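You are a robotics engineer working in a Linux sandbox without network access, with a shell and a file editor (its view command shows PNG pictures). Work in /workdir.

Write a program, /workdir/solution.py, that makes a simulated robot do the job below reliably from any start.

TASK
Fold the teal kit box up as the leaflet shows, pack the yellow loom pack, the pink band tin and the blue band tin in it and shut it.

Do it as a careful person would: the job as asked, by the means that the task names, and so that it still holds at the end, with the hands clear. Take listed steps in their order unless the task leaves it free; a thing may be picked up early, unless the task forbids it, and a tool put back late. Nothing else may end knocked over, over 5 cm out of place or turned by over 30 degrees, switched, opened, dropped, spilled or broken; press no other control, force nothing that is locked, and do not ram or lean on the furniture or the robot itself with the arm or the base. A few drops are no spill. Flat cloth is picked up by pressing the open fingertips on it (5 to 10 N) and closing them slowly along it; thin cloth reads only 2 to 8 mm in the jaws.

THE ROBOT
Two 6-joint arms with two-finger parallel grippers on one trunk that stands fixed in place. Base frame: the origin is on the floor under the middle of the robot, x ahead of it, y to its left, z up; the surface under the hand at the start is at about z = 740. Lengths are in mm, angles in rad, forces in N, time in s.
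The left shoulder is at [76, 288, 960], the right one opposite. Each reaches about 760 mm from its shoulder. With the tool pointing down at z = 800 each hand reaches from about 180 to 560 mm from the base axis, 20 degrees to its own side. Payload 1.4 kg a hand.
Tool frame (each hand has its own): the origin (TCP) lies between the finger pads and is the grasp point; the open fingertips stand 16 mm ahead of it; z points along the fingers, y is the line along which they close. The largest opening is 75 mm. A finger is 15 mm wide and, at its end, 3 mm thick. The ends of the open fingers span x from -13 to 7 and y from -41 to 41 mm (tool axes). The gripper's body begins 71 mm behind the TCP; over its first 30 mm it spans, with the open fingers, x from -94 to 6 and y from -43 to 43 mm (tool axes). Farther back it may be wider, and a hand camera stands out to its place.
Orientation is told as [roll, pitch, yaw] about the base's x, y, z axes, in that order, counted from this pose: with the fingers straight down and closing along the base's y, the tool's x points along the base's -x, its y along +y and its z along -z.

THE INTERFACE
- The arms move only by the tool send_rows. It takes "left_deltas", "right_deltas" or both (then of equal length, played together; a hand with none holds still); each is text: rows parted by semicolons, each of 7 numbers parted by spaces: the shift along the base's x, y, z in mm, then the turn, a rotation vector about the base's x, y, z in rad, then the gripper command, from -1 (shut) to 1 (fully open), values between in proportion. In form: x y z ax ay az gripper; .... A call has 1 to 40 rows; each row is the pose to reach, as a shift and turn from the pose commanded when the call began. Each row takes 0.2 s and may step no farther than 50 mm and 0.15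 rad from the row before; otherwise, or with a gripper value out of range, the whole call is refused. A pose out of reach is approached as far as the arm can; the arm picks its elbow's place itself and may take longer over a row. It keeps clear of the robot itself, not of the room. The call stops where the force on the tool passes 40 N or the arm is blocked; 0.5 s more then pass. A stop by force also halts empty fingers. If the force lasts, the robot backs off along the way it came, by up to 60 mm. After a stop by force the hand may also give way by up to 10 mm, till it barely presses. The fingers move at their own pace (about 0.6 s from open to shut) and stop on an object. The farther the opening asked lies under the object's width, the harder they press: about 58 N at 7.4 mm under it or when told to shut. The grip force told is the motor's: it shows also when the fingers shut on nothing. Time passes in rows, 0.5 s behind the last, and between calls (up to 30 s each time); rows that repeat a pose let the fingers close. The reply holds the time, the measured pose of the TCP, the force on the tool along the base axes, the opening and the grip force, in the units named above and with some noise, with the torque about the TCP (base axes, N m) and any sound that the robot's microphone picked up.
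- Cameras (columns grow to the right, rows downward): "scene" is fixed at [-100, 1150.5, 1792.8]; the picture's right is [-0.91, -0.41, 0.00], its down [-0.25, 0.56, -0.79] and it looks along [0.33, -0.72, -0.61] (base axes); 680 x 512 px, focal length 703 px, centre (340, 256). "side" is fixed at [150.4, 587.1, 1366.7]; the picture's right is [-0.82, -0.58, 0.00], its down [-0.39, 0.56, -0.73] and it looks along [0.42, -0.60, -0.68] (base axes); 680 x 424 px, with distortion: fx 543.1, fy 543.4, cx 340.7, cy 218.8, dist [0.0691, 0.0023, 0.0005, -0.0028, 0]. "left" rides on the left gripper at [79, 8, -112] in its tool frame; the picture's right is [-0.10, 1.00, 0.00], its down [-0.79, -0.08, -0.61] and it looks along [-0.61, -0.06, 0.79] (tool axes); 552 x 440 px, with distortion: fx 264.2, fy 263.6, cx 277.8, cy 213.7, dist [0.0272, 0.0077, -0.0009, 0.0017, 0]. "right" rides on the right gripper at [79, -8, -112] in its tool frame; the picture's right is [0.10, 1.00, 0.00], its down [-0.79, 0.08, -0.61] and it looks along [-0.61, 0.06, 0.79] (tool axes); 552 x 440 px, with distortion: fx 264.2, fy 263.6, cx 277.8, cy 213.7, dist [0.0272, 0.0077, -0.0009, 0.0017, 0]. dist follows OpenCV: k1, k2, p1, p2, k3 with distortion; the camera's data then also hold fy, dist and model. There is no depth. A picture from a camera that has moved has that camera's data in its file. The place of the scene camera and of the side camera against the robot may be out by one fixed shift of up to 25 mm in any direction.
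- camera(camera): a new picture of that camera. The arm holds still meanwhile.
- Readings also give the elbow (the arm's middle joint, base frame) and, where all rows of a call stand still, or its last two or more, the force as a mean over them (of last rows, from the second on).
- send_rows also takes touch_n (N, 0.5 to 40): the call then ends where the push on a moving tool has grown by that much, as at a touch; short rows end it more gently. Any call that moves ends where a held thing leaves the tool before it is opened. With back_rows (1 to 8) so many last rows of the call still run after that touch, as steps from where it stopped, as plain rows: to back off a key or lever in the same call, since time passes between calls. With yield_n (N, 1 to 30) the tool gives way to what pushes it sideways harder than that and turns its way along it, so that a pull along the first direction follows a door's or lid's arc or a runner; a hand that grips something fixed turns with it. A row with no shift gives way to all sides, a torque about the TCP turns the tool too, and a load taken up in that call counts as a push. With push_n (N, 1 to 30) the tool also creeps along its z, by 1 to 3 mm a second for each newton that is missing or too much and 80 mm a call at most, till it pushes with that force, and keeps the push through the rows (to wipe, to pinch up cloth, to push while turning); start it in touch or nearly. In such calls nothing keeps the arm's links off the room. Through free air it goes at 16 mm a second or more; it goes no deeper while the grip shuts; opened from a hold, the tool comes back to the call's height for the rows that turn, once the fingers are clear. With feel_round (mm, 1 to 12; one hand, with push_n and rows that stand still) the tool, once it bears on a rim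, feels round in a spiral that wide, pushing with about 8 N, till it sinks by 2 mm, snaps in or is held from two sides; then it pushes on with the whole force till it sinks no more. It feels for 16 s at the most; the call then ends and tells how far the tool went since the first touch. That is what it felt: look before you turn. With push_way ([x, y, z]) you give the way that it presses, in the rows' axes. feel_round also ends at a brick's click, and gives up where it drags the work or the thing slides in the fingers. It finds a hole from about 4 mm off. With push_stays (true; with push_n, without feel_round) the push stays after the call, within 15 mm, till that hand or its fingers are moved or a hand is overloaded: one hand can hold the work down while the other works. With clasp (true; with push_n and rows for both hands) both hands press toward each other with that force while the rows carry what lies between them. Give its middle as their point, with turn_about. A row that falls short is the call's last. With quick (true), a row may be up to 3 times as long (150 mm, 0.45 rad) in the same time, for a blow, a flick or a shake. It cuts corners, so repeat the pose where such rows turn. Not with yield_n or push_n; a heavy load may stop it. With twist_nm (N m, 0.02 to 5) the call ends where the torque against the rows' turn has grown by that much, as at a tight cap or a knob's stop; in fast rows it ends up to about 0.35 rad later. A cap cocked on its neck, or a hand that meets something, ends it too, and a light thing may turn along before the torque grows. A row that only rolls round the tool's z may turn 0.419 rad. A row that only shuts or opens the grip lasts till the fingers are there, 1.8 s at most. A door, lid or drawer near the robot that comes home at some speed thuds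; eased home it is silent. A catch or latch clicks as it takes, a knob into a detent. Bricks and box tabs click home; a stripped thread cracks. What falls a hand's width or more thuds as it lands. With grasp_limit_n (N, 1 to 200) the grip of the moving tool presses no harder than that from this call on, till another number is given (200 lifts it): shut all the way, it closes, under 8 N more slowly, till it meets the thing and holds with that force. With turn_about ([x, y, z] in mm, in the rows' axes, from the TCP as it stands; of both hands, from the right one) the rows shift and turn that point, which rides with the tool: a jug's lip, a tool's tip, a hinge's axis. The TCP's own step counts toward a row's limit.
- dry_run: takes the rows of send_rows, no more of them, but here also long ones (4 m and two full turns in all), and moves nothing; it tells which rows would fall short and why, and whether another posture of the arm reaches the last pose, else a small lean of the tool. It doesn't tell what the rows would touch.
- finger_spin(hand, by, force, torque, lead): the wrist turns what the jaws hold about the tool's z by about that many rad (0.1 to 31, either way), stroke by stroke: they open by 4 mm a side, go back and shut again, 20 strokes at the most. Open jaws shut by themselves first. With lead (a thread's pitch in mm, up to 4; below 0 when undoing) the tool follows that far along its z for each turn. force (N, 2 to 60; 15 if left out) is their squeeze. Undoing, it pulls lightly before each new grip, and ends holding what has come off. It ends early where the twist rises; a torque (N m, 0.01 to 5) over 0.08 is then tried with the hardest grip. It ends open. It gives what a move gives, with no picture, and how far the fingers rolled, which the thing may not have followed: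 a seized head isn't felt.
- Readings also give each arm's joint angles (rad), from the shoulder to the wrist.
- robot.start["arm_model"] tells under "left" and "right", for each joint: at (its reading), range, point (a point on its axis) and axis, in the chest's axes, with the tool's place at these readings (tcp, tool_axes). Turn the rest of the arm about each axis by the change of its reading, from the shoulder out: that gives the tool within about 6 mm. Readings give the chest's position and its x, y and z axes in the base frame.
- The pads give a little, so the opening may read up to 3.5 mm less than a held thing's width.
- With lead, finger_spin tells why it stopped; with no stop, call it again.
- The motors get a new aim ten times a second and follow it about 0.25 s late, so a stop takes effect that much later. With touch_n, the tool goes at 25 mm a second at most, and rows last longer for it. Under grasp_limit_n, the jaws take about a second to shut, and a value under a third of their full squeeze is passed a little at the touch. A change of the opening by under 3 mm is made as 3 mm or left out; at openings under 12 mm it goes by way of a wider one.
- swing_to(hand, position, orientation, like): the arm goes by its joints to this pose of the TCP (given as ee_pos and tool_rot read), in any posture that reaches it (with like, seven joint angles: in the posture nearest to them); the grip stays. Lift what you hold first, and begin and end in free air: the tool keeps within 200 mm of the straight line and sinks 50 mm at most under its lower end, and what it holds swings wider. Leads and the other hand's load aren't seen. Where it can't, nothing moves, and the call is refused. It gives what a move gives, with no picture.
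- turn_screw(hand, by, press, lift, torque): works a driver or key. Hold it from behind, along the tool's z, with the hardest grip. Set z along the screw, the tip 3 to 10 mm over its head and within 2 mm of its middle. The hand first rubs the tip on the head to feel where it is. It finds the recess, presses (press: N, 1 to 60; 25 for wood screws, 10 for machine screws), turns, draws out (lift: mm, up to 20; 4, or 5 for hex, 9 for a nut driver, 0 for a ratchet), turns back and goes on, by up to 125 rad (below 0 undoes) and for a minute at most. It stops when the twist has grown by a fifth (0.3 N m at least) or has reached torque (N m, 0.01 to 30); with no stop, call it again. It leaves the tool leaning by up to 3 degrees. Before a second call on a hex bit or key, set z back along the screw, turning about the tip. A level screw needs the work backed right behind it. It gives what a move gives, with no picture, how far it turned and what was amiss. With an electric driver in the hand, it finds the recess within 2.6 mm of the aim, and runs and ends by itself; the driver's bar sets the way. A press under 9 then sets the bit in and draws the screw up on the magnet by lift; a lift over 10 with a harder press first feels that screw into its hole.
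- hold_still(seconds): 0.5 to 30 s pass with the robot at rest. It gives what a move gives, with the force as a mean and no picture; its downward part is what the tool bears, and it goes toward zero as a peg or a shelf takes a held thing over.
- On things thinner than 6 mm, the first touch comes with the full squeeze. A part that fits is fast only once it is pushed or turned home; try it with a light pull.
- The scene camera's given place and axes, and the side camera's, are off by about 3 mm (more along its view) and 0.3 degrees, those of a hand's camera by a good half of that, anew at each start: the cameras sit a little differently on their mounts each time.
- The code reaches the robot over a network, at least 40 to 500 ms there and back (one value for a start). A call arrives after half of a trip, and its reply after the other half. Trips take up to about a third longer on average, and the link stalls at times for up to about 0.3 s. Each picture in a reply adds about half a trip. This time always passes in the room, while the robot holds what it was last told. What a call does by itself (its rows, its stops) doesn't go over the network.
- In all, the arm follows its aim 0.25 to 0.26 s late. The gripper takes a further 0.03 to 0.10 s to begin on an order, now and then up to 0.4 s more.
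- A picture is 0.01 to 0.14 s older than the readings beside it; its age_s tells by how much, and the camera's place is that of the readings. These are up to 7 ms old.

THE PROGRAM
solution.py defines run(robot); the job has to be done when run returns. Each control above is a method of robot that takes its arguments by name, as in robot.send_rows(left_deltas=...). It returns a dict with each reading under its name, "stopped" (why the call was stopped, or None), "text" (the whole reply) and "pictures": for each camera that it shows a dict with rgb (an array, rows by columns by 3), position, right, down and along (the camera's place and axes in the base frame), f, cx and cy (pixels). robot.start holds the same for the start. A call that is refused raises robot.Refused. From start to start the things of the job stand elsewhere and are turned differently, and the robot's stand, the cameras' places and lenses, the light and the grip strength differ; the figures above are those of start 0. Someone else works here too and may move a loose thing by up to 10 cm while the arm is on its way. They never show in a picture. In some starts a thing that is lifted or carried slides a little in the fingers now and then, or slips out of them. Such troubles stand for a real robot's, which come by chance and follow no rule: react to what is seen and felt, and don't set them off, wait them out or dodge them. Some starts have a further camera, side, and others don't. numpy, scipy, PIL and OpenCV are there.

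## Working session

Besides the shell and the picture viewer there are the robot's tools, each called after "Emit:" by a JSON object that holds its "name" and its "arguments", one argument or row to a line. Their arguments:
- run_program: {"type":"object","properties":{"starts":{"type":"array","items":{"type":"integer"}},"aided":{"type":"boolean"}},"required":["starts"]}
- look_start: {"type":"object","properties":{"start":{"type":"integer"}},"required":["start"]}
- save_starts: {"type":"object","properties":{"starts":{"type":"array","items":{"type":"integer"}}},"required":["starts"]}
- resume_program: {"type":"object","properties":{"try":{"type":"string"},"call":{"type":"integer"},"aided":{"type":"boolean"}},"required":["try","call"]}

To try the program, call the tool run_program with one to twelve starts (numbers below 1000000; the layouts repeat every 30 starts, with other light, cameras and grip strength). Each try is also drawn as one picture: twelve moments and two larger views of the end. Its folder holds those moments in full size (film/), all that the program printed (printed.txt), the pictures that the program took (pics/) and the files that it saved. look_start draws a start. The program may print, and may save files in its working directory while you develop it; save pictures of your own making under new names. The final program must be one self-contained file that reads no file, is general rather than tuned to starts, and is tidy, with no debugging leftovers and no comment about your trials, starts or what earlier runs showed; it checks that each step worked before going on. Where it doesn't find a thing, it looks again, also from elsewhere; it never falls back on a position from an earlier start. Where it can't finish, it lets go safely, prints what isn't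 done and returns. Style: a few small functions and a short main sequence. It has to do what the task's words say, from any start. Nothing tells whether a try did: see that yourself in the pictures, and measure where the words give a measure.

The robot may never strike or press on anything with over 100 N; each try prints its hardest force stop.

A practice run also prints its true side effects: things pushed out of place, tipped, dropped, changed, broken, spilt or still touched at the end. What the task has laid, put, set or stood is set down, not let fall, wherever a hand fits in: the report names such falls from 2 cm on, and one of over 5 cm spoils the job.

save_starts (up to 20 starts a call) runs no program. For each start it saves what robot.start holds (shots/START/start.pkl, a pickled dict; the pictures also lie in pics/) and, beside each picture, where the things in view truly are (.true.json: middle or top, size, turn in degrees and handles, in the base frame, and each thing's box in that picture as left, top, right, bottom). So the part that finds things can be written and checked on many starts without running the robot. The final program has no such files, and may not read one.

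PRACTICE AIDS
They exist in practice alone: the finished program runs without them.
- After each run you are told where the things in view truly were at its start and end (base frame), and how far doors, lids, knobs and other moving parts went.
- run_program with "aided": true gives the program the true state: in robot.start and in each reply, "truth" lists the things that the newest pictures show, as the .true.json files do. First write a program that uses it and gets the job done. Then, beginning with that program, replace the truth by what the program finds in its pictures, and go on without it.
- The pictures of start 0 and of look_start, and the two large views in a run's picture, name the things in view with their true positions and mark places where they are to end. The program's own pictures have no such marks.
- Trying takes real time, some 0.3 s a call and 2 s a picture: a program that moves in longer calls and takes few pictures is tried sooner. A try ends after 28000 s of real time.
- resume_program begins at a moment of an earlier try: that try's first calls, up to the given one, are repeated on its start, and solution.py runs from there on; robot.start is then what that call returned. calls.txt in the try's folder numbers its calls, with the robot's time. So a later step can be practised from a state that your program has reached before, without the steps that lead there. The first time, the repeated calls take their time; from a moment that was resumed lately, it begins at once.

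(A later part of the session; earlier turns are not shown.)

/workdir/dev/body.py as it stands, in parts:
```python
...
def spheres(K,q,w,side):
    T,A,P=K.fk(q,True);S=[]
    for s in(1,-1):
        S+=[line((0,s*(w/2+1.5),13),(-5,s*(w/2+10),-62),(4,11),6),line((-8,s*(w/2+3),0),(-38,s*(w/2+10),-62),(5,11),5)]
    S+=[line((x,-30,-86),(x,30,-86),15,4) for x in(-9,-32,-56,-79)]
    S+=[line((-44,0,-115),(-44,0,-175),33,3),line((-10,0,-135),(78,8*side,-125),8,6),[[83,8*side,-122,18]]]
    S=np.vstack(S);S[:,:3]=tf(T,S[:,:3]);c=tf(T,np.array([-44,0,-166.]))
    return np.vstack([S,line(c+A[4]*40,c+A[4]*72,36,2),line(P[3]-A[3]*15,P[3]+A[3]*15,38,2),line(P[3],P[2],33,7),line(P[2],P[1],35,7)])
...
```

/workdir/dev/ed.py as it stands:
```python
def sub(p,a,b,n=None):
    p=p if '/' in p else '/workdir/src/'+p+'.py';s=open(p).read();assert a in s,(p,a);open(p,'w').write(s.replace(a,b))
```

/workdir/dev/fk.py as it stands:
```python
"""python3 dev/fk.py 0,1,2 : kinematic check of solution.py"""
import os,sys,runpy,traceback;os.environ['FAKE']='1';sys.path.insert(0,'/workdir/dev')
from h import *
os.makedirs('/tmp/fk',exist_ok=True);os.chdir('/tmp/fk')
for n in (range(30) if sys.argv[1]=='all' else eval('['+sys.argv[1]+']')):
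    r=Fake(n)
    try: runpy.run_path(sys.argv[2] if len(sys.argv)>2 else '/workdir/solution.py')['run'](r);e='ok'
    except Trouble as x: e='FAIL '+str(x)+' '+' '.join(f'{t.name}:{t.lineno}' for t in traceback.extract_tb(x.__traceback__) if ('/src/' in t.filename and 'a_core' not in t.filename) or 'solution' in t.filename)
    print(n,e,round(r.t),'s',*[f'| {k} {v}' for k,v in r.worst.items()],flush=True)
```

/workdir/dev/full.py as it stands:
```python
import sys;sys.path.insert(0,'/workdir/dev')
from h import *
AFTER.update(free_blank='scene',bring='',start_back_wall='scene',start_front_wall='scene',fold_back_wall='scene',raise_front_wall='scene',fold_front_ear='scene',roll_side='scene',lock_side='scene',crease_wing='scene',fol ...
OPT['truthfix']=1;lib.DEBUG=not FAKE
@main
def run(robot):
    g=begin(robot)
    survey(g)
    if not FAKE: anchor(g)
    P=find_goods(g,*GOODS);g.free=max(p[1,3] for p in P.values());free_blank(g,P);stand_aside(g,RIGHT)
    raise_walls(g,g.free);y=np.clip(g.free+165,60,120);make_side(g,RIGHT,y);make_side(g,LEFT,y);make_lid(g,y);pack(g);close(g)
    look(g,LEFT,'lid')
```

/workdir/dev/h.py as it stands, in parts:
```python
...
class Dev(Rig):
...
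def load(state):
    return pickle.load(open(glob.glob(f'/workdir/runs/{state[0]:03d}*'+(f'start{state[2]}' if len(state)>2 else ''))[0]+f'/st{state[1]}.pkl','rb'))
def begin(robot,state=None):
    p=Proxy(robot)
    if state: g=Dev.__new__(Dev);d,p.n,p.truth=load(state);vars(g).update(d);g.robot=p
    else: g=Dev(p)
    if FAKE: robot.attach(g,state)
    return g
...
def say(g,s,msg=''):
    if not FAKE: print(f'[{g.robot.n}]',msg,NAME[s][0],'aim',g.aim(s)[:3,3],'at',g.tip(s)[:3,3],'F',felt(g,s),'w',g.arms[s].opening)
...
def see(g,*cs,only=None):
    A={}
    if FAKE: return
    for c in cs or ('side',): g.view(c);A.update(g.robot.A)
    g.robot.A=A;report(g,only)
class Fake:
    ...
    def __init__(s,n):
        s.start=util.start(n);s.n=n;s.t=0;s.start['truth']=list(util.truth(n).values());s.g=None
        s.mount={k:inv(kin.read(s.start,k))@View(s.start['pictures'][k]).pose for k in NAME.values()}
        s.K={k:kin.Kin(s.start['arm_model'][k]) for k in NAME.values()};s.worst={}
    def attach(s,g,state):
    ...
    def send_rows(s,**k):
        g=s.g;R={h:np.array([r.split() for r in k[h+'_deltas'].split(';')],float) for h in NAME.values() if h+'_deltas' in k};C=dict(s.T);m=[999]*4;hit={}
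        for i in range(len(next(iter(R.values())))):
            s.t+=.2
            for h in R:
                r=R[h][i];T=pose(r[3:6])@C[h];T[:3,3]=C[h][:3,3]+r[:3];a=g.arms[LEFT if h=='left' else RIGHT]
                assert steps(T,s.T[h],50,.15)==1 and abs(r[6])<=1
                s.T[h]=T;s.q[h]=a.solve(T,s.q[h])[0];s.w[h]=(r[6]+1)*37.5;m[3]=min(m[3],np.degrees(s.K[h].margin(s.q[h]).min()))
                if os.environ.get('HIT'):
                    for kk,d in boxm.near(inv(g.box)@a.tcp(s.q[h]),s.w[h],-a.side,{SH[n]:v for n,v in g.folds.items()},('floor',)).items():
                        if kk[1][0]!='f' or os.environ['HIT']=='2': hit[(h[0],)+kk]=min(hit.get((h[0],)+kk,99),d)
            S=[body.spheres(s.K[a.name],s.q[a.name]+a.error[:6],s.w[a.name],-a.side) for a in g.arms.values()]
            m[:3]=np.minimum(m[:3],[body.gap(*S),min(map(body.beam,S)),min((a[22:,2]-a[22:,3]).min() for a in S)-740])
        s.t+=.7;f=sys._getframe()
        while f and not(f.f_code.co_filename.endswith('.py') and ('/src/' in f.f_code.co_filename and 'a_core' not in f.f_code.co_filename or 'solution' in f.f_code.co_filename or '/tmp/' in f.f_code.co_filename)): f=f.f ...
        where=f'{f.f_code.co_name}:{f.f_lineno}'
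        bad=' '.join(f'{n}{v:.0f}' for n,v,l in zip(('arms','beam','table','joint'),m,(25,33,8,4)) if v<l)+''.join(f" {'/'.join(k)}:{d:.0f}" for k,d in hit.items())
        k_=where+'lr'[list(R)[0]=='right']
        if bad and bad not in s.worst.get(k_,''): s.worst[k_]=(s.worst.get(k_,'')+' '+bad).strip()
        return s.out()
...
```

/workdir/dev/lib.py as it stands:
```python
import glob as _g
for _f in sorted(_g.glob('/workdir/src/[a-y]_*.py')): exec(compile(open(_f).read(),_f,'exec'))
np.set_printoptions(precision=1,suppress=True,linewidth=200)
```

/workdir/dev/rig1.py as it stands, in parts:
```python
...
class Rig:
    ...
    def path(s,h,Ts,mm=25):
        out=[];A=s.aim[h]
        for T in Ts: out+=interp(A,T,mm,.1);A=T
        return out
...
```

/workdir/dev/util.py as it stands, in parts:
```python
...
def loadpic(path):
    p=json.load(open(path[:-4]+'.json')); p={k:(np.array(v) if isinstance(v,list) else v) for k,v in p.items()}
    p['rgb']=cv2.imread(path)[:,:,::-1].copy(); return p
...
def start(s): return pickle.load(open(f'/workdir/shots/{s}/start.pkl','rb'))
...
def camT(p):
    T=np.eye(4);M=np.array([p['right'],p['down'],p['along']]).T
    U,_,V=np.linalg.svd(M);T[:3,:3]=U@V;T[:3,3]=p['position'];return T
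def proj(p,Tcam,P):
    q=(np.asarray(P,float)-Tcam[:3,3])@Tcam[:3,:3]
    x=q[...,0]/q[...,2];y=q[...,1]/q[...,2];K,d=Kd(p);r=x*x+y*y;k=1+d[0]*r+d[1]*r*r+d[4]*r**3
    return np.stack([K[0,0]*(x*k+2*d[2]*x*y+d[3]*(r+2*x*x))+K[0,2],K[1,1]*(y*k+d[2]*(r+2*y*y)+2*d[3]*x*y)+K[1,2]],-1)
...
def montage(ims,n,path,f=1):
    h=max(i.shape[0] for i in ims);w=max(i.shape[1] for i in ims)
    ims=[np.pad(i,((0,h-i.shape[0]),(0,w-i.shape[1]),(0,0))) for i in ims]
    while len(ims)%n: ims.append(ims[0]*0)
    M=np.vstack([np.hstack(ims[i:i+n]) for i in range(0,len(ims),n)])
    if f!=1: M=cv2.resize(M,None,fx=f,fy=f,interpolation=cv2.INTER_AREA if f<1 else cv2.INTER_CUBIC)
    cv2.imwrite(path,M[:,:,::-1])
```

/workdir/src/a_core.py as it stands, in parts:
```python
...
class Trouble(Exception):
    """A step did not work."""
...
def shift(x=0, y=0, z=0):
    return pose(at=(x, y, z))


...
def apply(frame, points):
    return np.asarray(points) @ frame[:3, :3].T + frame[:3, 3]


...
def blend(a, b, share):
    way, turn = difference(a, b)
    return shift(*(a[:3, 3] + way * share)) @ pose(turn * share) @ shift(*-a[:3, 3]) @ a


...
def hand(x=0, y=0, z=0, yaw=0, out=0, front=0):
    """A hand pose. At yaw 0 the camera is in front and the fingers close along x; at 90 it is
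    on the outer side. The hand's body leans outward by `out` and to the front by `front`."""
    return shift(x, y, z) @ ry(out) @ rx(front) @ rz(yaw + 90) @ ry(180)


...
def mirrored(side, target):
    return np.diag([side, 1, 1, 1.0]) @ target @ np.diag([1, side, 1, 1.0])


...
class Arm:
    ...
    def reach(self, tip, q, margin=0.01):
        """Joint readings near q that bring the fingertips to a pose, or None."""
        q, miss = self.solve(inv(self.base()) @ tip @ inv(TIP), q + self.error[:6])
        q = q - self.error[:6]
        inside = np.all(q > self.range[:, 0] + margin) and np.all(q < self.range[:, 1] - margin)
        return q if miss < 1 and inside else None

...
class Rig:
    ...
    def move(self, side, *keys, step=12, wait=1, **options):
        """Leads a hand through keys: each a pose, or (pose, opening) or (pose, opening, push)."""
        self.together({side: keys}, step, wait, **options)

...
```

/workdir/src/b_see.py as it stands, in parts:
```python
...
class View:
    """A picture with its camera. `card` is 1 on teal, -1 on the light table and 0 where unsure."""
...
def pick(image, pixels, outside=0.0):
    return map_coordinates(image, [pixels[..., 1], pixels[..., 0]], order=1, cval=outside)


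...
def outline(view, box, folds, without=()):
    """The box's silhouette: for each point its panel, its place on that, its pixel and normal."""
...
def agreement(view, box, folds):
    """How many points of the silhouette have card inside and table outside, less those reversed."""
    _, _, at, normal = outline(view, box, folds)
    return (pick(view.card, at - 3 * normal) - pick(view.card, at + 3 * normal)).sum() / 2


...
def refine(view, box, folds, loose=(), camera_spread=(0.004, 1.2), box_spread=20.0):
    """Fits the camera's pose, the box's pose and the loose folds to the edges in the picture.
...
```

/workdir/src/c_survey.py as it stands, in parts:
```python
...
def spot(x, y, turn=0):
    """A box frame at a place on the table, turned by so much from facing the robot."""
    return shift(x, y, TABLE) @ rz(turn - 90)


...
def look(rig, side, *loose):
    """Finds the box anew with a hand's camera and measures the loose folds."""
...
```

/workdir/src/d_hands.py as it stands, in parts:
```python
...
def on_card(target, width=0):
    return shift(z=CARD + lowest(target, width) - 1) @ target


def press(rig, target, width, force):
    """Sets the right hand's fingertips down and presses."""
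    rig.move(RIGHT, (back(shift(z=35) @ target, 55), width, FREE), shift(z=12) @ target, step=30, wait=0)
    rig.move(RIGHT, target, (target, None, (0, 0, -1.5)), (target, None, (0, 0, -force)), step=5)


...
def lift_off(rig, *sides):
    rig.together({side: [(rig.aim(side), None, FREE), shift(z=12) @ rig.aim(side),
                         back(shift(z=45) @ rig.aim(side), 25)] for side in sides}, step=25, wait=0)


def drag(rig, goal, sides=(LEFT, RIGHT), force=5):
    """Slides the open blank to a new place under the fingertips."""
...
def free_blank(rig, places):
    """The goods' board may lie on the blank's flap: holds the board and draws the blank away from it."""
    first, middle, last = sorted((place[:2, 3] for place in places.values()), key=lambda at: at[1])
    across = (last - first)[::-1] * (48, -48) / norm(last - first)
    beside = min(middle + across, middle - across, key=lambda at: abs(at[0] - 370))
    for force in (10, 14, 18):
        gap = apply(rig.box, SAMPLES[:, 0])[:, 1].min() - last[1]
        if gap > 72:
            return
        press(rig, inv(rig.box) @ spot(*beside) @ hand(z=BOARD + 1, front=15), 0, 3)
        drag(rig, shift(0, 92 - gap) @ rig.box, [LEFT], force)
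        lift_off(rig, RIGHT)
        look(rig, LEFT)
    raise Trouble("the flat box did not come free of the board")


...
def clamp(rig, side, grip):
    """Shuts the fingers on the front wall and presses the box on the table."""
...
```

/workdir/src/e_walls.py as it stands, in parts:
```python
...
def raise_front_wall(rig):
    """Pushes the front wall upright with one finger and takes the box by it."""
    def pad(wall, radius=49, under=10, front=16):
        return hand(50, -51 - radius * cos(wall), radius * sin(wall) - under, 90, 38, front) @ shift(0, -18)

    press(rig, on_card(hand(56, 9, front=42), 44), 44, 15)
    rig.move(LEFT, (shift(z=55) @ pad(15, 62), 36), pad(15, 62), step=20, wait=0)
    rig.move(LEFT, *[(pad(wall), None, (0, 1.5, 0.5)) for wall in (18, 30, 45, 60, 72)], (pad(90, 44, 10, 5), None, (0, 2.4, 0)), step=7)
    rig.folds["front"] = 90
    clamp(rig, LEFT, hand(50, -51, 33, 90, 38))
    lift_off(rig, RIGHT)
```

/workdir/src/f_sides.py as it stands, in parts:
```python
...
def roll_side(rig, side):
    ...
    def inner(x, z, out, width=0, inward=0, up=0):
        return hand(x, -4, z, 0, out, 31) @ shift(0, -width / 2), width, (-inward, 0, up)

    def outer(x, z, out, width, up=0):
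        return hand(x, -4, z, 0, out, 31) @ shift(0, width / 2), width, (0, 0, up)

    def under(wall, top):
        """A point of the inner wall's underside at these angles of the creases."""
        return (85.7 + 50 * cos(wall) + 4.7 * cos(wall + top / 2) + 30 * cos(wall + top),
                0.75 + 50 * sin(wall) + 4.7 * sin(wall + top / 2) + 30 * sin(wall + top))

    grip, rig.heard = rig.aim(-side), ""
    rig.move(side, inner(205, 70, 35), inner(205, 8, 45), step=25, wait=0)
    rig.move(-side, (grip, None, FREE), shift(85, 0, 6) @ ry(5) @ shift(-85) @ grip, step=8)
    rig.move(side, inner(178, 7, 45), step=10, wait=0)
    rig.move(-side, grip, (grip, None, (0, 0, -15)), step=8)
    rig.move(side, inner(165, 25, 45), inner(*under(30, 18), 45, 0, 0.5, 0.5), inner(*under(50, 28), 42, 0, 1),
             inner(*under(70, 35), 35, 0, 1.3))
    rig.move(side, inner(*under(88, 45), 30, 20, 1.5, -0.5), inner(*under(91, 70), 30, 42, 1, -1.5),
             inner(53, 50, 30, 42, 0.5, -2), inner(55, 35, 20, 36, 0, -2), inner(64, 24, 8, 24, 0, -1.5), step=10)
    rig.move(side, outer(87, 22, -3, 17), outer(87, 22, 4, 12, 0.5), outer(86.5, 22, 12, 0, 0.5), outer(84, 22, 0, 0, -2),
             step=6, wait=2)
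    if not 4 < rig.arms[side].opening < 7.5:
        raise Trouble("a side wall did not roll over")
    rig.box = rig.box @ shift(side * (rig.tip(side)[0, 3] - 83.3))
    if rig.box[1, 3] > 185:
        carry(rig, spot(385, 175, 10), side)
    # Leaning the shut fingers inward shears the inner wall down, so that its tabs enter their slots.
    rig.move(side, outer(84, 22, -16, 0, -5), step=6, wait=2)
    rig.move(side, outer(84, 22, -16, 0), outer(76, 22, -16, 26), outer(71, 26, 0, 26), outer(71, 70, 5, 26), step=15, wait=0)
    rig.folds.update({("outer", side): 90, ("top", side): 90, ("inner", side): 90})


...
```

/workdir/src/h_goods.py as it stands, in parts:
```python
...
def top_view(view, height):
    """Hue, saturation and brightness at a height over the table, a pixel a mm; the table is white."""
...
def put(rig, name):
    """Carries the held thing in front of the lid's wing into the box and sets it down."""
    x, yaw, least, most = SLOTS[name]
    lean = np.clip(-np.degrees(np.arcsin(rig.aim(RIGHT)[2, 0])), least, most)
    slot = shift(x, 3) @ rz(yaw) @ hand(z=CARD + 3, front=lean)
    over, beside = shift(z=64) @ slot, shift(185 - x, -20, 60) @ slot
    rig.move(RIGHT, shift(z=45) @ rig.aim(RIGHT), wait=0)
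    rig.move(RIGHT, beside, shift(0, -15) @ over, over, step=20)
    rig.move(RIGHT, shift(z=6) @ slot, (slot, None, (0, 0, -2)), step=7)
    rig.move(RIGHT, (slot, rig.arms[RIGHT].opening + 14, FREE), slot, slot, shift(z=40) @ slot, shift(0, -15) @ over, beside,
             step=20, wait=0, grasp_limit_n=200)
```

View /workdir/runs/105_start44/film.png

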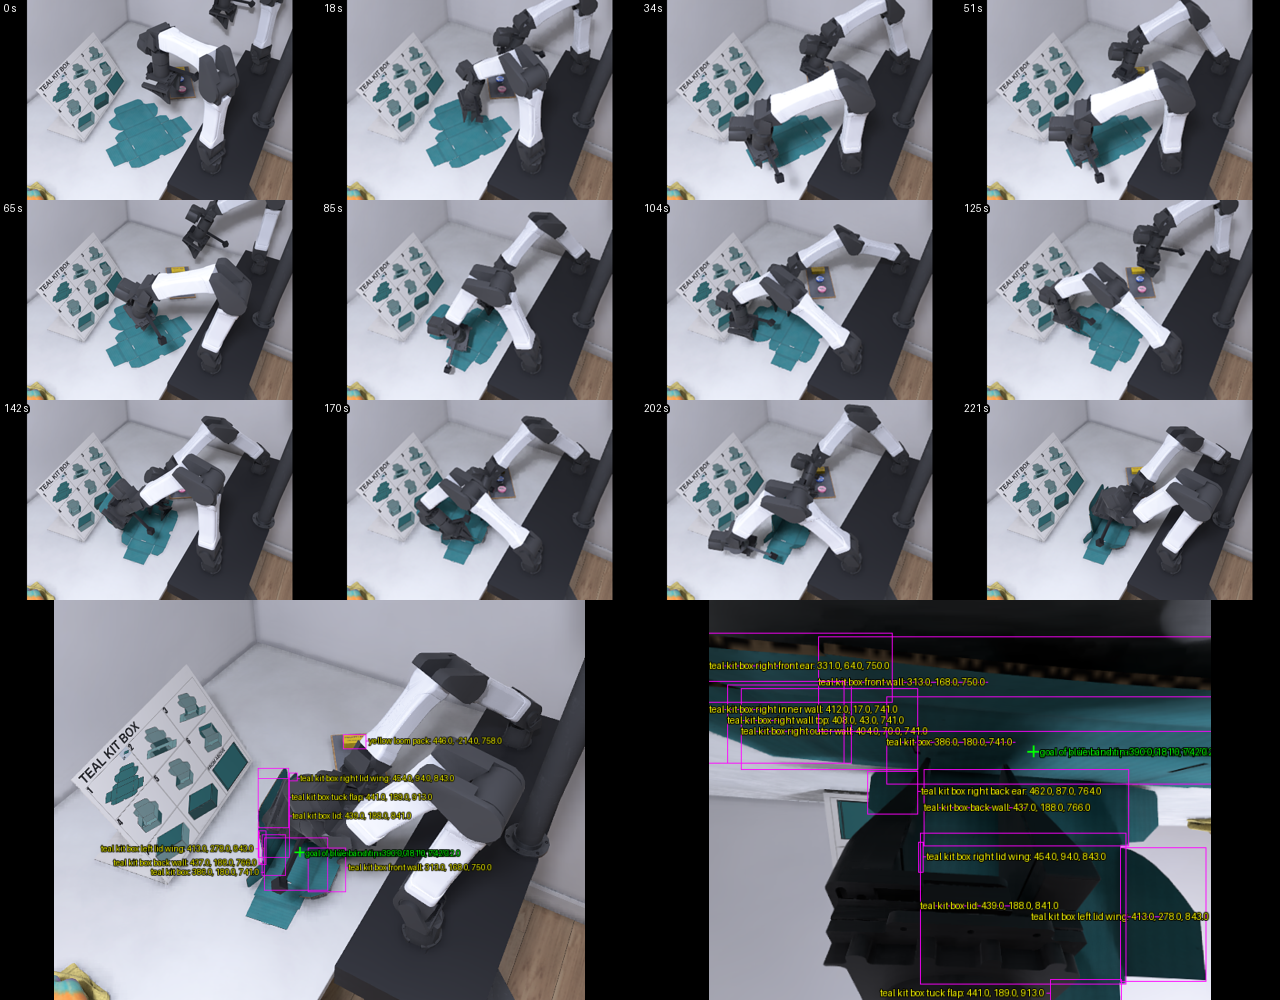

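```bash
cd /workdir && python3 - <<'E'
import sys,os;os.environ['FAKE']='1';sys.path.insert(0,'/workdir/dev')
from h import *
def pad(wall, radius=49, under=10, front=16):
    return hand(50, -51 - radius * cos(wall), radius * sin(wall) - under, 90, 38, front) @ shift(0, -18)
for st,n in ((27,228),(20,225),(44,203),(35,195),(59,211)):
    S=util.start(st%30);K={s:kin.Kin(S['arm_model'][NAME[s]]) for s in NAME}
    d,_,tr=load((105,n,st));g=Dev.__new__(Dev);vars(g).update(d)
    A=d['arms'];a=A[LEFT];PR=body.spheres(K[1],A[1].q+A[1].error[:6],44,-1);T0=a.aim;T1=g.box@mirrored(LEFT,shift(z=55)@pad(15,62));q=a.q;o=[]
    for T in [blend(T0,T1,k/8) for k in range(9)]+[g.box@mirrored(LEFT,pad(15,62))]:
        q=a.reach(T,q);P=body.spheres(K[-1],q+a.error[:6],36,1)
        D=np.linalg.norm(P[:,None,:3]-PR[None,:,:3],axis=2)-P[:,3:]-PR[:,3]
        o.append(f'{D.min():.0f}{tuple(map(int,np.unravel_index(D.argmin(),D.shape)))}/{D[:,48:].min():.0f}{tuple(map(int,np.unravel_index(D[:,48:].argmin(),D[:,48:].shape)))}'.replace(' ',''))
    print(st,*o)
E
sed -n '200,206p' runs/105_start44/calls.txt; python3 - <<'E'
import cv2,glob
f=sorted(glob.glob('/workdir/runs/105_start44/film/*.png'));print(f[-4:])
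E
```

```text
27 75(11,37)/113(22,3) 71(11,37)/103(30,3) 68(11,33)/90(34,3) 67(11,33)/76(34,3) 64(11,29)/66(34,3) 57(34,40)/61(34,3) 53(34,40)/61(34,3) 56(34,40)/66(34,3) 60(35,40)/76(34,3) 63(37,39)/80(35,0)
20 82(11,37)/103(22,3) 78(11,33)/94(30,3) 74(19,40)/81(34,3) 68(34,51)/68(34,3) 60(34,51)/60(34,3) 56(34,51)/56(34,3) 56(34,40)/59(34,3) 60(35,40)/66(34,3) 61(36,40)/75(35,3) 63(37,39)/80(35,0)
44 82(11,39)/101(21,3) 76(17,39)/90(30,3) 71(19,40)/77(34,3) 64(34,51)/64(34,3) 56(34,51)/56(34,3) 54(34,51)/54(34,3) 56(34,51)/56(34,3) 61(35,40)/64(34,3) 62(36,40)/73(35,3) 62(37,39)/79(36,0)
35 81(17,40)/95(21,3) 76(18,40)/86(34,3) 72(19,40)/73(34,3) 63(34,51)/63(34,3) 57(34,51)/57(34,3) 56(34,51)/56(34,3) 60(34,51)/60(34,3) 66(35,40)/69(34,3) 66(37,40)/77(35,3) 68(37,39)/82(36,0)
59 81(11,37)/106(22,3) 78(11,33)/97(30,3) 75(18,39)/84(34,3) 72(20,40)/72(34,3) 63(34,51)/63(34,3) 60(34,51)/60(34,3) 61(34,40)/62(34,3) 65(35,40)/69(34,3) 67(36,40)/79(35,3) 69(37,39)/84(35,0)
200 211.4 s dry_run
201 215.4 s send_rows
202 215.4 s dry_run
203 218.2 s send_rows
204 218.3 s dry_run
205 221.2 s send_rows
['/workdir/runs/105_start44/film/08_142s.png', '/workdir/runs/105_start44/film/09_170s.png', '/workdir/runs/105_start44/film/10_202s.png', '/workdir/runs/105_start44/film/11_221s.png']
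```

```bash
cd /workdir && cat > solution.py <<'E'
import sys;sys.path.insert(0,'/workdir/dev')
from h import *
def pad(wall, radius=49, under=10, front=16):
    return hand(50, -51 - radius * cos(wall), radius * sin(wall) - under, 90, 38, front) @ shift(0, -18)
@main
def run(robot):
    g=begin(robot,(105,203,44));T0=g.aim(LEFT);T1=shift(z=55)@pad(15,62)
    for k in range(1,9):
        g.move(LEFT,(blend(T0,T1,k/8),36),step=20);say(g,LEFT);say(g,RIGHT);print(g.robot.last['left_elbow'],g.robot.last['right_elbow'])
        if k>2: see(g,*[c for c in ('scene','side') if c in robot.start['pictures'] or c=='scene'])
E
ls runs/105_start44/pics | head -5
```

```text
000_left.json
000_left.png
000_right.json
000_right.png
000_scene.json
```

Emit:
{"name": "resume_program", "arguments": {
  "try": "105_start44",
  "call": 203
}}

```text
start 44: the program ran to its end; ended at 229 s after 21 calls; force stops 0; side effects: none; picture: runs/108_start44/film.png
truly, at the start (base frame, mm): teal kit box middle [350.0, 238.0, 741.0], turned -121.0 degrees; yellow loom pack middle [446.0, -214.0, 758.0], turned -146.0 degrees; teal kit box inside top [354.0, 236.0, 742.0], turned -121.0 degrees; pink band tin middle [362.0, -90.0, 757.0], turned -146.0 degrees; blue band tin middle [404.0, -152.0, 757.0], turned -146.0 degrees; teal kit box right front ear middle [233.0, 185.0, 741.0], turned to -0.0 degrees (shut 90.0, open 0.0); teal kit box right outer wall middle [294.0, 142.0, 741.0], turned to -0.0 degrees (shut 90.0, open 0.0); teal kit box right wall top middle [280.0, 119.0, 741.0], turned to -0.0 degrees (shut 90.0, open 0.0); teal kit box right inner wall middle [266.0, 96.0, 741.0], turned to -0.0 degrees (shut 90.0, open 0.0); teal kit box front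 wall middle [285.0, 276.0, 741.0], turned to 0.0 degrees (shut 90.0, open 0.0); teal kit box right back ear middle [361.0, 109.0, 741.0], turned to 0.0 degrees (shut 90.0, open 0.0); teal kit box back wall middle [416.0, 199.0, 741.0], turned to -0.0 degrees (shut 90.0, open 0.0); teal kit box right lid wing middle [433.0, 78.0, 741.0], turned to 0.0 degrees (shut 90.0, open 0.0); teal kit box left front ear middle [340.0, 366.0, 741.0], turned to -0.0 degrees (shut 90.0, open 0.0); teal kit box left outer wall middle [407.0, 333.0, 741.0], turned to -0.0 degrees (shut 90.0, open 0.0); teal kit box lid middle [480.0, 161.0, 741.0], turned to -0.0 degrees (shut 90.0, open 0.0)
truly, at the end (base frame, mm): teal kit box middle [386.0, 180.0, 741.0], turned -81.0 degrees; yellow loom pack middle [446.0, -214.0, 758.0], turned -146.0 degrees; teal kit box inside top [390.0, 180.0, 742.0], turned -81.0 degrees; pink band tin middle [362.0, -90.0, 757.0], turned -146.0 degrees; blue band tin middle [404.0, -152.0, 757.0], turned -146.0 degrees; teal kit box right outer wall middle [404.0, 70.0, 741.0], turned to 0.0 degrees (shut 90.0, open 0.0); teal kit box back wall middle [436.0, 188.0, 766.0], turned to 91.8 degrees (shut 90.0, open 0.0); teal kit box left lid wing middle [409.0, 277.0, 842.0], turned to 35.9 degrees (shut 90.0, open 0.0); teal kit box right back ear middle [461.0, 87.0, 765.0], turned to -24.3 degrees (shut 90.0, open 0.0); teal kit box tuck flap middle [432.0, 187.0, 913.0], turned to 0.1 degrees (shut 90.0, open 0.0); teal kit box right wall top middle [408.0, 43.0, 741.0], turned to -0.4 degrees (shut 90.0, open 0.0); teal kit box right front ear middle [331.0, 64.0, 750.0], turned to 1.4 degrees (shut 90.0, open 0.0); teal kit box lid middle [434.0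, 187.0, 841.0], turned to -0.7 degrees (shut 90.0, open 0.0); teal kit box front wall middle [313.0, 168.0, 750.0], turned to 20.2 degrees (shut 90.0, open 0.0); teal kit box right lid wing middle [449.0, 93.0, 843.0], turned to 0.1 degrees (shut 90.0, open 0.0); teal kit box right inner wall middle [412.0, 17.0, 741.0], turned to 0.4 degrees (shut 90.0, open 0.0)
truly, parts that move: teal kit box right front ear turns from 90 (shut) to 0 (open) degrees: -0 at the start, -0 to 1.4 on the way, 1.4 at the end; teal kit box right outer wall turns from 90 (shut) to 0 (open) degrees: -0 at the start, -0 to 2.2 on the way, 0 at the end; teal kit box right wall top turns from 90 (shut) to 0 (open) degrees: -0 at the start, -0.4 to 0.4 on the way, -0.4 at the end; teal kit box right inner wall turns from 90 (shut) to 0 (open) degrees: -0 at the start, -0 to 0.5 on the way, 0.4 at the end; teal kit box front wall turns from 90 (shut) to 0 (open) degrees: 0 at the start, 0 to 46.4 on the way, 20.2 at the end; teal kit box right back ear turns from 90 (shut) to 0 (open) degrees: 0 at the start, -48.6 to 0.1 on the way, -24.3 at the end; teal kit box back wall turns from 90 (shut) to 0 (open) degrees: -0 at the start, -0 to 159.1 on the way, 91.8 at the end; teal kit box right lid wing turns from 90 (shut) to 0 (open) degrees: 0 at the start, 0 to 0.1 on the way, 0.1 at the end
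Trouble the move was stopped: stopped in row 3 (right hand): the arm was blocked (hand on something outside); the commanded pose is now the measured one run:9
```

```bash
cd /workdir && cut -c1-200 runs/108_start44/log.txt | head -40; ls runs/108_start44/pics/*.png
```

```text
[205]  l aim [ 77.6 -35.3 152.5] at [ 77.6 -35.6 152.3] F [ 0. -0. -0.] w 35.7
[205]  r aim [56.   9.   4.5] at [55.5  4.8  3.2] F [  0.2   0.8 -15. ] w 43.8
[38.0, 303.2, 1220.9] [182.0, -99.0, 1113.1]
[207]  l aim [ 74.1 -43.6 140. ] at [ 74.7 -43.2 139.6] F [-0.2 -0.2  0.4] w 35.7
[207]  r aim [56.   9.   4.5] at [55.5  4.8  3.2] F [  0.1   0.9 -15. ] w 43.8
[26.8, 305.0, 1218.9] [182.0, -99.0, 1113.1]
   ! 209 the right forearm leant on something, up to 5 N
[209]  l aim [ 70.6 -51.9 127.5] at [ 71.1 -41.4 134.3] F [-1.  -0.1 -2.8] w 35.4
[209]  r aim [56.   9.   4.5] at [55.5  4.8  3.1] F [  0.1   0.9 -15. ] w 43.8
[15.1, 307.1, 1216.0] [182.0, -99.0, 1113.1]
[210] box [-1. -1.  0.] 0 tilt 0 
   ! 212 the right forearm leant on something, up to 10 N
[212]  l aim [ 67.1 -60.3 115. ] at [ 68.  -28.4 136.1] F [-2.3  0.  -7.1] w 34.8
[212]  r aim [56.   9.   4.5] at [55.5  4.8  3.2] F [  0.1   0.8 -15. ] w 43.8
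[4.2, 307.9, 1213.0] [182.0, -99.0, 1113.1]
[213] box [-1. -1.  0.] 0 tilt 0 
   ! 215 the right forearm leant on something, up to 14 N
[215]  l aim [ 63.6 -68.6 102.5] at [ 65.2 -16.6 139.6] F [ -4.5   1.5 -11.9] w 34.8
[215]  r aim [56.   9.   4.5] at [55.5  5.   3.1] F [  0.2   0.7 -15. ] w 43.8
[-4.0, 308.9, 1210.0] [182.0, -99.0, 1113.1]
[216] box [-1. -1.  0.] 0 tilt 0 
   ! 218 the right forearm leant on something, up to 16 N
[218]  l aim [ 60.1 -76.9  90. ] at [ 60.5  -6.4 143.5] F [ -6.3   3.9 -16.4] w 34.2
[218]  r aim [56.   9.   4.5] at [55.5  5.   3. ] F [  0.1   0.5 -15.4] w 43.8
[-9.1, 309.0, 1208.0] [181.0, -97.9, 1112.9]
[219] box [-1. -1.  0.] 0 tilt 0 
   ! 221 the right forearm leant on something, up to 24 N
[221]  l aim [ 56.6 -85.3  77.5] at [ 56.9   2.2 147.6] F [ -9.4   8.5 -21.6] w 33.9
[221]  r aim [56.   9.   4.5] at [55.7  5.   2.9] F [  0.    0.4 -15.6] w 43.8
[-11.0, 308.9, 1207.9] [181.0, -97.9, 1112.9]
[222] box [-1. -1.  0.] 0 tilt 0 
   ! 224 the right forearm leant on something, up to 27 N / stopped in row 3 (right hand): the arm was blocked (hand on something outside); the commanded pose is now the measured one
Traceback (most recent call last):
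  File "/workdir/dev/h.py", line 153, in run
    try: f(robot);e='finished'
         ~^^^^^^^
  File "solution.py", line 9, in run
    g.move(LEFT,(blend(T0,T1,k/8),36),step=20);say(g,LEFT);say(g,RIGHT);print(g.robot.last['left_elbow'],g.robot.last['right_elbow'])
    ~~~~~~^^^^^^^^^^^^^^^^^^^^^^^^^^^^^^^^^^^^
  File "/workdir/src/a_core.py", line 244, in move
runs/108_start44/pics/241_scene.png
runs/108_start44/pics/244_scene.png
runs/108_start44/pics/247_scene.png
runs/108_start44/pics/250_scene.png
runs/108_start44/pics/253_scene.png
```

```bash
cd /workdir && python3 - <<'E'
import sys,os;os.environ['FAKE']='1';sys.path.insert(0,'/workdir/dev')
from h import *
from util import loadpic,proj,camT,montage
S=util.start(14);K={s:kin.Kin(S['arm_model'][NAME[s]]) for s in NAME}
for n in (207,209,212,215,218,221):
    d,_,tr=pickle.load(open(f'runs/108_start44/st{n}.pkl','rb'));A=d['arms'];P={s:body.spheres(K[s],A[s].q+A[s].error[:6],40,-s) for s in NAME}
    print(n,np.degrees(A[-1].q),P[-1][[32,34,42,43,44,45]].round().tolist())
print(P[1][42:56].round().tolist())
p=loadpic('runs/108_start44/pics/253_scene.png');im=cv2.resize(p['rgb'],None,fx=2,fy=2,interpolation=cv2.INTER_CUBIC)
for s,c in ((-1,(255,0,0)),(1,(0,200,0))):
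    for q in P[s]:
        u=proj(p,camT(p),q[:3]);r=p['f']*q[3]/np.linalg.norm(q[:3]-p['position']);cv2.circle(im,tuple(np.int32(u*2)),int(r*2),c,1)
cv2.imwrite('pics/a.png',im[150:900,300:1200,::-1])
E
```

```text
207 [  8.6 -11.7 135.8  29.3  79.7 -26.4] [[334.0, 246.0, 998.0, 15.0], [327.0, 202.0, 1009.0, 15.0], [266.0, 285.0, 1010.0, 8.0], [255.0, 295.0, 1000.0, 8.0], [244.0, 305.0, 991.0, 8.0], [233.0, 314.0, 981.0, 8.0]]
209 [  8.9 -14.6 140.9  23.1  78.2 -31.2] [[326.0, 242.0, 993.0, 15.0], [315.0, 199.0, 1003.0, 15.0], [261.0, 287.0, 999.0, 8.0], [252.0, 298.0, 988.0, 8.0], [243.0, 309.0, 977.0, 8.0], [233.0, 319.0, 966.0, 8.0]]
212 [  8.4 -16.9 144.9  15.4  76.9 -35.7] [[325.0, 242.0, 994.0, 15.0], [310.0, 199.0, 1002.0, 15.0], [263.0, 291.0, 992.0, 8.0], [256.0, 302.0, 980.0, 8.0], [249.0, 314.0, 968.0, 8.0], [242.0, 325.0, 956.0, 8.0]]
215 [  8.2 -18.8 148.6   7.9  75.9 -40.2] [[324.0, 240.0, 994.0, 15.0], [305.0, 199.0, 1000.0, 15.0], [266.0, 294.0, 986.0, 8.0], [261.0, 306.0, 973.0, 8.0], [256.0, 317.0, 961.0, 8.0], [252.0, 329.0, 949.0, 8.0]]
218 [  7.6 -20.  152.5  -0.1  73.5 -44.9] [[322.0, 239.0, 994.0, 15.0], [299.0, 199.0, 997.0, 15.0], [269.0, 297.0, 979.0, 8.0], [267.0, 309.0, 966.0, 8.0], [265.0, 321.0, 953.0, 8.0], [263.0, 333.0, 941.0, 8.0]]
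221 [  6.9 -20.3 155.7  -7.4  71.1 -50.1] [[320.0, 238.0, 993.0, 15.0], [294.0, 200.0, 992.0, 15.0], [274.0, 300.0, 974.0, 8.0], [274.0, 313.0, 961.0, 8.0], [274.0, 325.0, 948.0, 8.0], [274.0, 338.0, 936.0, 8.0]]
[[293.0, 107.0, 846.0, 8.0], [281.0, 104.0, 833.0, 8.0], [270.0, 100.0, 820.0, 8.0], [258.0, 97.0, 807.0, 8.0], [247.0, 93.0, 794.0, 8.0], [245.0, 93.0, 788.0, 18.0], [291.0, 82.0, 885.0, 36.0], [277.0, 58.0, 869.0, 36.0], [303.0, 72.0, 970.0, 38.0], [277.0, 88.0, 970.0, 38.0], [290.0, 80.0, 970.0, 33.0], [272.0, 50.0, 993.0, 33.0], [254.0, 20.0, 1017.0, 33.0], [236.0, -9.0, 1041.0, 33.0]]
```

View /workdir/pics/a.png

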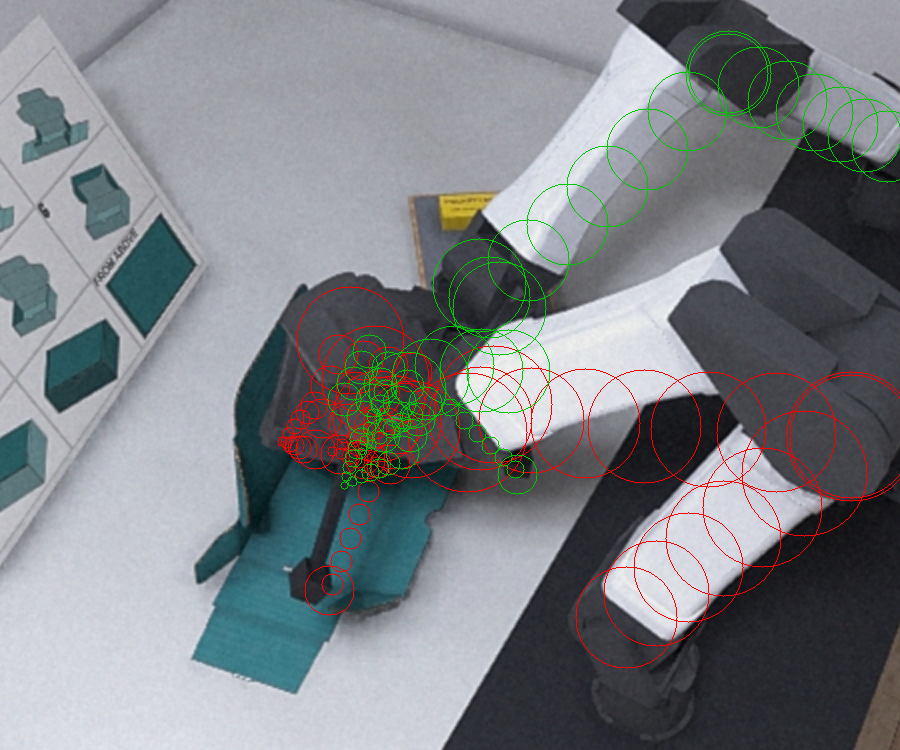

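```bash
cd /workdir && python3 - <<'E'
import sys;sys.path.insert(0,'dev')
from ed import sub
sub('e_walls','''    press(rig, on_card(hand(56, 9, front=42), 44), 44, 15)
    rig.move(LEFT, (shift(z=55) @ pad(15, 62), 36), pad(15, 62), step=20, wait=0)''','''    rig.move(LEFT, (hand(*READY), 36), step=30, wait=0)
    press(rig, on_card(hand(56, 9, front=42), 44), 44, 15)
    rig.move(LEFT, shift(45, 0, 55) @ pad(15, 62), shift(z=30) @ pad(15, 62), pad(15, 62), step=20, wait=0)''')
sub('e_walls','''    def pad(wall, radius=49, under=10, front=16):
        return hand(50, -51 - radius * cos(wall), radius * sin(wall) - under, 90, 38, front) @ shift(0, -18)''','''    def pad(wall, radius=49, under=10, front=16):
        return hand(52, -51 - radius * cos(wall), radius * sin(wall) - under, 90, 38 + wall / 9, front) @ shift(0, -18)''')
sub('e_walls','clamp(rig, LEFT, hand(50, -51, 33, 90, 38))','clamp(rig, LEFT, hand(52, -51, 36, 90, 48))')
sub('f_sides','inner(205, 70, 35), inner(205, 8, 45)','inner(205, 70, 35), inner(205, 12, 45)')
sub('f_sides','inner(178, 7, 45)','inner(178, 12, 45)')
sub('f_sides','outer(76, 22, -16, 26), outer(71, 26, 0, 26), outer(71, 70, 5, 26)','inner(76, 22, -12, 26), inner(71, 26, 0, 26), inner(71, 70, 5, 26)')
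sub('h_goods','''    rig.move(RIGHT, (slot, rig.arms[RIGHT].opening + 14, FREE), slot, slot, shift(z=40) @ slot, shift(0, -15) @ over, beside,
             step=20, wait=0, grasp_limit_n=200)''','''    rig.move(RIGHT, (slot, rig.arms[RIGHT].opening + 14, FREE), slot, slot, shift(z=40) @ slot, shift(0, -15) @ over, step=20, wait=0)
    rig.move(RIGHT, beside, step=20, wait=0, grasp_limit_n=200)''')
sub('d_hands','''    beside = min(middle + across, middle - across, key=lambda at: abs(at[0] - 370))
    for force in (10, 14, 18):
        gap = apply(rig.box, SAMPLES[:, 0])[:, 1].min() - last[1]
        if gap > 72:
            return
        press(rig, inv(rig.box) @ spot(*beside) @ hand(z=BOARD + 1, front=15), 0, 3)
        drag(rig, shift(0, 92 - gap) @ rig.box, [LEFT], force)
        lift_off(rig, RIGHT)
        look(rig, LEFT)
    raise Trouble("the flat box did not come free of the board")''','''    beside = min((at + way for at in (first, middle, last) for way in (across, -across)),
                 key=lambda at: at[1] + 2 * max(abs(at[0] - 385), 65))

    def gap():
        return apply(rig.box, SAMPLES[:, 0])[:, 1].min() - last[1]

    for _ in range(5):
        if gap() > 72:
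            return
        press(rig, inv(rig.box) @ spot(*beside) @ hand(z=BOARD + 3, front=15), 0, 2.5)
        drag(rig, shift(0, 92 - gap()) @ rig.box, [LEFT], 17)
        lift_off(rig, RIGHT)
        look(rig, LEFT)
    if gap() < 72:
        raise Trouble("the flat box did not come free of the board")''')
sub('/workdir/dev/h.py',"m=[999]*4;hit={}","m=[999]*5;hit={}")
sub('/workdir/dev/h.py',"        s.t+=.7;","            m[4]=min(m[4],body.gap(S[0][48:],S[1]),body.gap(S[0],S[1][50:]))\n        s.t+=.7;")
sub('/workdir/dev/h.py',"('arms','beam','table','joint'),m,(25,33,8,4)","('arms','beam','table','joint','wrist'),m,(28,33,8,4,68)")
sub('/workdir/dev/h.py',"s.start=util.start(n);","n%=30;s.start=util.start(n);")
E
cp dev/full.py solution.py; time python3 dev/fk.py 0,4,6,11,12,14,20,27,29
```

```text
0 ok 574 s | roll_side:57l wrist46 | roll_side:58l wrist46 | lock_side:68l wrist63 | lift_off:30l wrist63
4 ok 574 s | roll_side:57l wrist46 | roll_side:58l wrist46 | lock_side:68l wrist63 | lift_off:30l wrist63
6 ok 578 s | roll_side:57l wrist46 | roll_side:58l wrist46 | lock_side:68l wrist63 | lift_off:30l wrist63 | take:97r beam31 | take:98r beam31
11 ok 577 s | roll_side:57l wrist46 | roll_side:58l wrist46 | lock_side:68l wrist63 | lift_off:30l wrist63
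12 ok 575 s | roll_side:57l wrist46 | roll_side:58l wrist46 | lock_side:68l wrist63 | lift_off:30l wrist63
14 ok 557 s | roll_side:57l wrist46 | roll_side:58l wrist46 | lock_side:68l wrist63 | lift_off:30l wrist63
20 ok 558 s | roll_side:57l wrist46 | roll_side:58l wrist46 | lock_side:68l wrist63 | lift_off:30l wrist63
27 ok 575 s | roll_side:57l wrist46 | roll_side:58l wrist46 | lock_side:68l wrist63 | lift_off:30l wrist63
29 ok 558 s | roll_side:57l wrist46 | roll_side:58l wrist46 | lock_side:68l wrist63 | lift_off:30l wrist63
real	2m44.072s
user	2m44.069s
sys	0m0.284s
```

```bash
cd /workdir && cat > /tmp/t.py <<'E'
import sys,os;os.environ['FAKE']='';sys.path.insert(0,'/workdir/dev')
from h import *
from util import montage
ims=[]
for f in ('runs/105_start35/v448.pkl','runs/105_start35/v358.pkl'):
    P,B,F,tr,pics,W=pickle.load(open(f,'rb'));v=View(list(pics.values())[0]);v.pose=P
    o=[]
    for a in (range(60,101,5) if '448' in f else range(-65,-25,5)):
        c,b,ff,n=refine(v,B,{**F,'lid':a});vv=View(list(pics.values())[0]);vv.pose=c;o.append((a,n,round(agreement(vv,b,ff))))
    print(o)
    im=v.rgb.astype(np.uint8).copy();c,b,ff,n=refine(v,B,F);v.pose=c
    for p in outline(v,b,ff)[2]: cv2.circle(im,tuple(np.int32(p)),1,(255,0,0),-1)
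    ims.append(im[::-1,::-1].copy())
montage(ims,2,'pics/a.png',1)
# surroundings
for f in sorted(glob.glob('runs/10[25]*/v*.pkl')):
    P,B,F,tr,pics,W=pickle.load(open(f,'rb'))
    if 'right' not in pics or W is None: continue
    v=View(pics['right']);v.pose=P;hsv=None;o=[]
    for t in tr:
        if t['name'] in GOODS and t['centre'][2]>755 and t['centre'][2]<762:
            if hsv is None: hsv=top_view(v,8)
            c=apply(W,t['centre'])[:2]-CORNER;ring=np.array([(cos(a),sin(a)) for a in range(0,360,10)])*42+c
            o.append(np.percentile(pick(hsv[...,2],ring[:,::-1]),(50,75)).round(2).tolist())
    if o and int(f.split('/v')[-1][:-4])>60: print(f[5:-4],o,end='; ')
E
python3 /tmp/t.py 2>&1 | cut -c1-2500
```

```text
[(60, 340, 382), (65, 346, 390), (70, 361, 407), (75, 380, 452), (80, 440, 524), (85, 429, 480), (90, 395, 475), (95, 393, 432), (100, 393, 433)]
[(-65, 200, 282), (-60, 211, 305), (-55, 212, 329), (-50, 232, 331), (-45, 203, 312), (-40, 196, 283), (-35, 175, 263), (-30, 152, 259)]
102_start0/v66 [[0.53, 0.59], [0.33, 0.36], [0.45, 0.51]]; 102_start20/v66 [[0.54, 0.69], [0.0, 0.55], [0.55, 0.6]]; 102_start20/v69 [[0.49, 0.65], [0.0, 0.0], [0.0, 0.48]]; 102_start20/v72 [[0.56, 0.94], [0.0, 0.0], [0.51, 0.61]]; 102_start20/v75 [[0.47, 0.63], [0.6, 0.61], [0.53, 0.59]]; 102_start21/v249 [[0.5, 0.6], [0.0, 0.0], [0.0, 0.0]]; 102_start21/v349 [[0.51, 0.55], [0.0, 0.0], [0.4, 0.54]]; 102_start21/v352 [[0.91, 1.21], [0.58, 0.6], [0.63, 0.65]]; 102_start21/v355 [[0.55, 0.59], [0.61, 0.66], [0.59, 0.62]]; 102_start21/v372 [[0.61, 0.64], [0.66, 0.71]]; 102_start21/v389 [[0.66, 0.67]]; 102_start21/v66 [[0.92, 1.2], [0.59, 0.61], [0.64, 0.66]]; 102_start27/v66 [[0.61, 0.68], [0.47, 0.59], [0.61, 0.67]]; 102_start35/v66 [[0.3, 0.57], [0.6, 0.72], [0.6, 0.63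]]; 102_start35/v69 [[0.59, 0.68], [0.62, 0.75], [0.6, 0.64]]; 102_start44/v66 [[0.57, 0.71], [0.62, 0.65], [0.61, 0.65]]; 105_start20/v239 [[0.0, 0.42], [0.0, 0.0], [0.0, 0.0]]; 105_start20/v66 [[0.53, 0.72], [0.0, 0.55], [0.55, 0.6]]; 105_start20/v69 [[0.49, 0.64], [0.0, 0.0], [0.0, 0.48]]; 105_start20/v72 [[0.56, 0.98], [0.0, 0.0], [0.52, 0.62]]; 105_start20/v75 [[0.47, 0.62], [0.6, 0.61], [0.53, 0.59]]; 105_start27/v242 [[0.0, 0.0], [0.0, 0.34], [0.0, 0.0]]; 105_start27/v290 [[0.0, 0.0], [0.0, 0.35], [0.0, 0.0]]; 105_start27/v66 [[0.61, 0.67], [0.47, 0.58], [0.62, 0.67]]; 105_start30/v66 [[0.49, 0.59], [0.31, 0.34], [0.43, 0.48]]; 105_start35/v209 [[0.59, 0.62], [0.0, 0.0], [0.0, 0.0]]; 105_start35/v255 [[0.56, 0.6], [0.0, 0.0], [0.0, 0.0]]; 105_start35/v358 [[0.56, 0.61], [0.0, 0.58], [0.59, 0.63]]; 105_start35/v361 [[0.29, 0.56], [0.61, 0.72], [0.59, 0.64]]; 105_start35/v364 [[0.59, 0.65], [0.62, 0.73], [0.6, 0.63]]; 105_start35/v367 [[0.54, 0.58], [0.35, 0.45], [0.49, 0.58]]; 105_start35/v384 [[0.57, 0.67], [0.62, 0.63]]; 105_start35/v401 [[0.6, 0.61]]; 105_start35/v66 [[0.28, 0.57], [0.61, 0.71], [0.59, 0.63]]; 105_start35/v69 [[0.59, 0.65], [0.62, 0.74], [0.6, 0.64]]; 105_start36/v66 [[0.0, 0.0], [0.0, 0.63], [0.0, 0.0]]; 105_start36/v69 [[0.0, 0.0], [0.0, 0.0], [0.0, 0.0]]; 105_start36/v72 [[0.0, 0.0], [0.0, 0.61], [0.0, 0.0]]; 105_start36/v75 [[0.32, 0.51], [0.6, 0.65], [0.6, 0.64]]; 105_start41/v66 [[0.42, 0.53], [0.59, 0.64], [0.6, 0.63]]; 105_start44/v66 [[0.57, 0.68], [0.63, 0.66], [0.61, 0.65]]; 105_start59/v225 [[0.0, 0.0], [0.0, 0.0], [0.0, 0.0]]; 105_start59/v66 [[0.56, 0.62], [0.0, 0.09], [0.41, 0.57]]; 105_start59/v69 [[0.0, 0.4], [0.0, 0.0], [0.0, 0.0]]; 105_start59/v72 [[
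```

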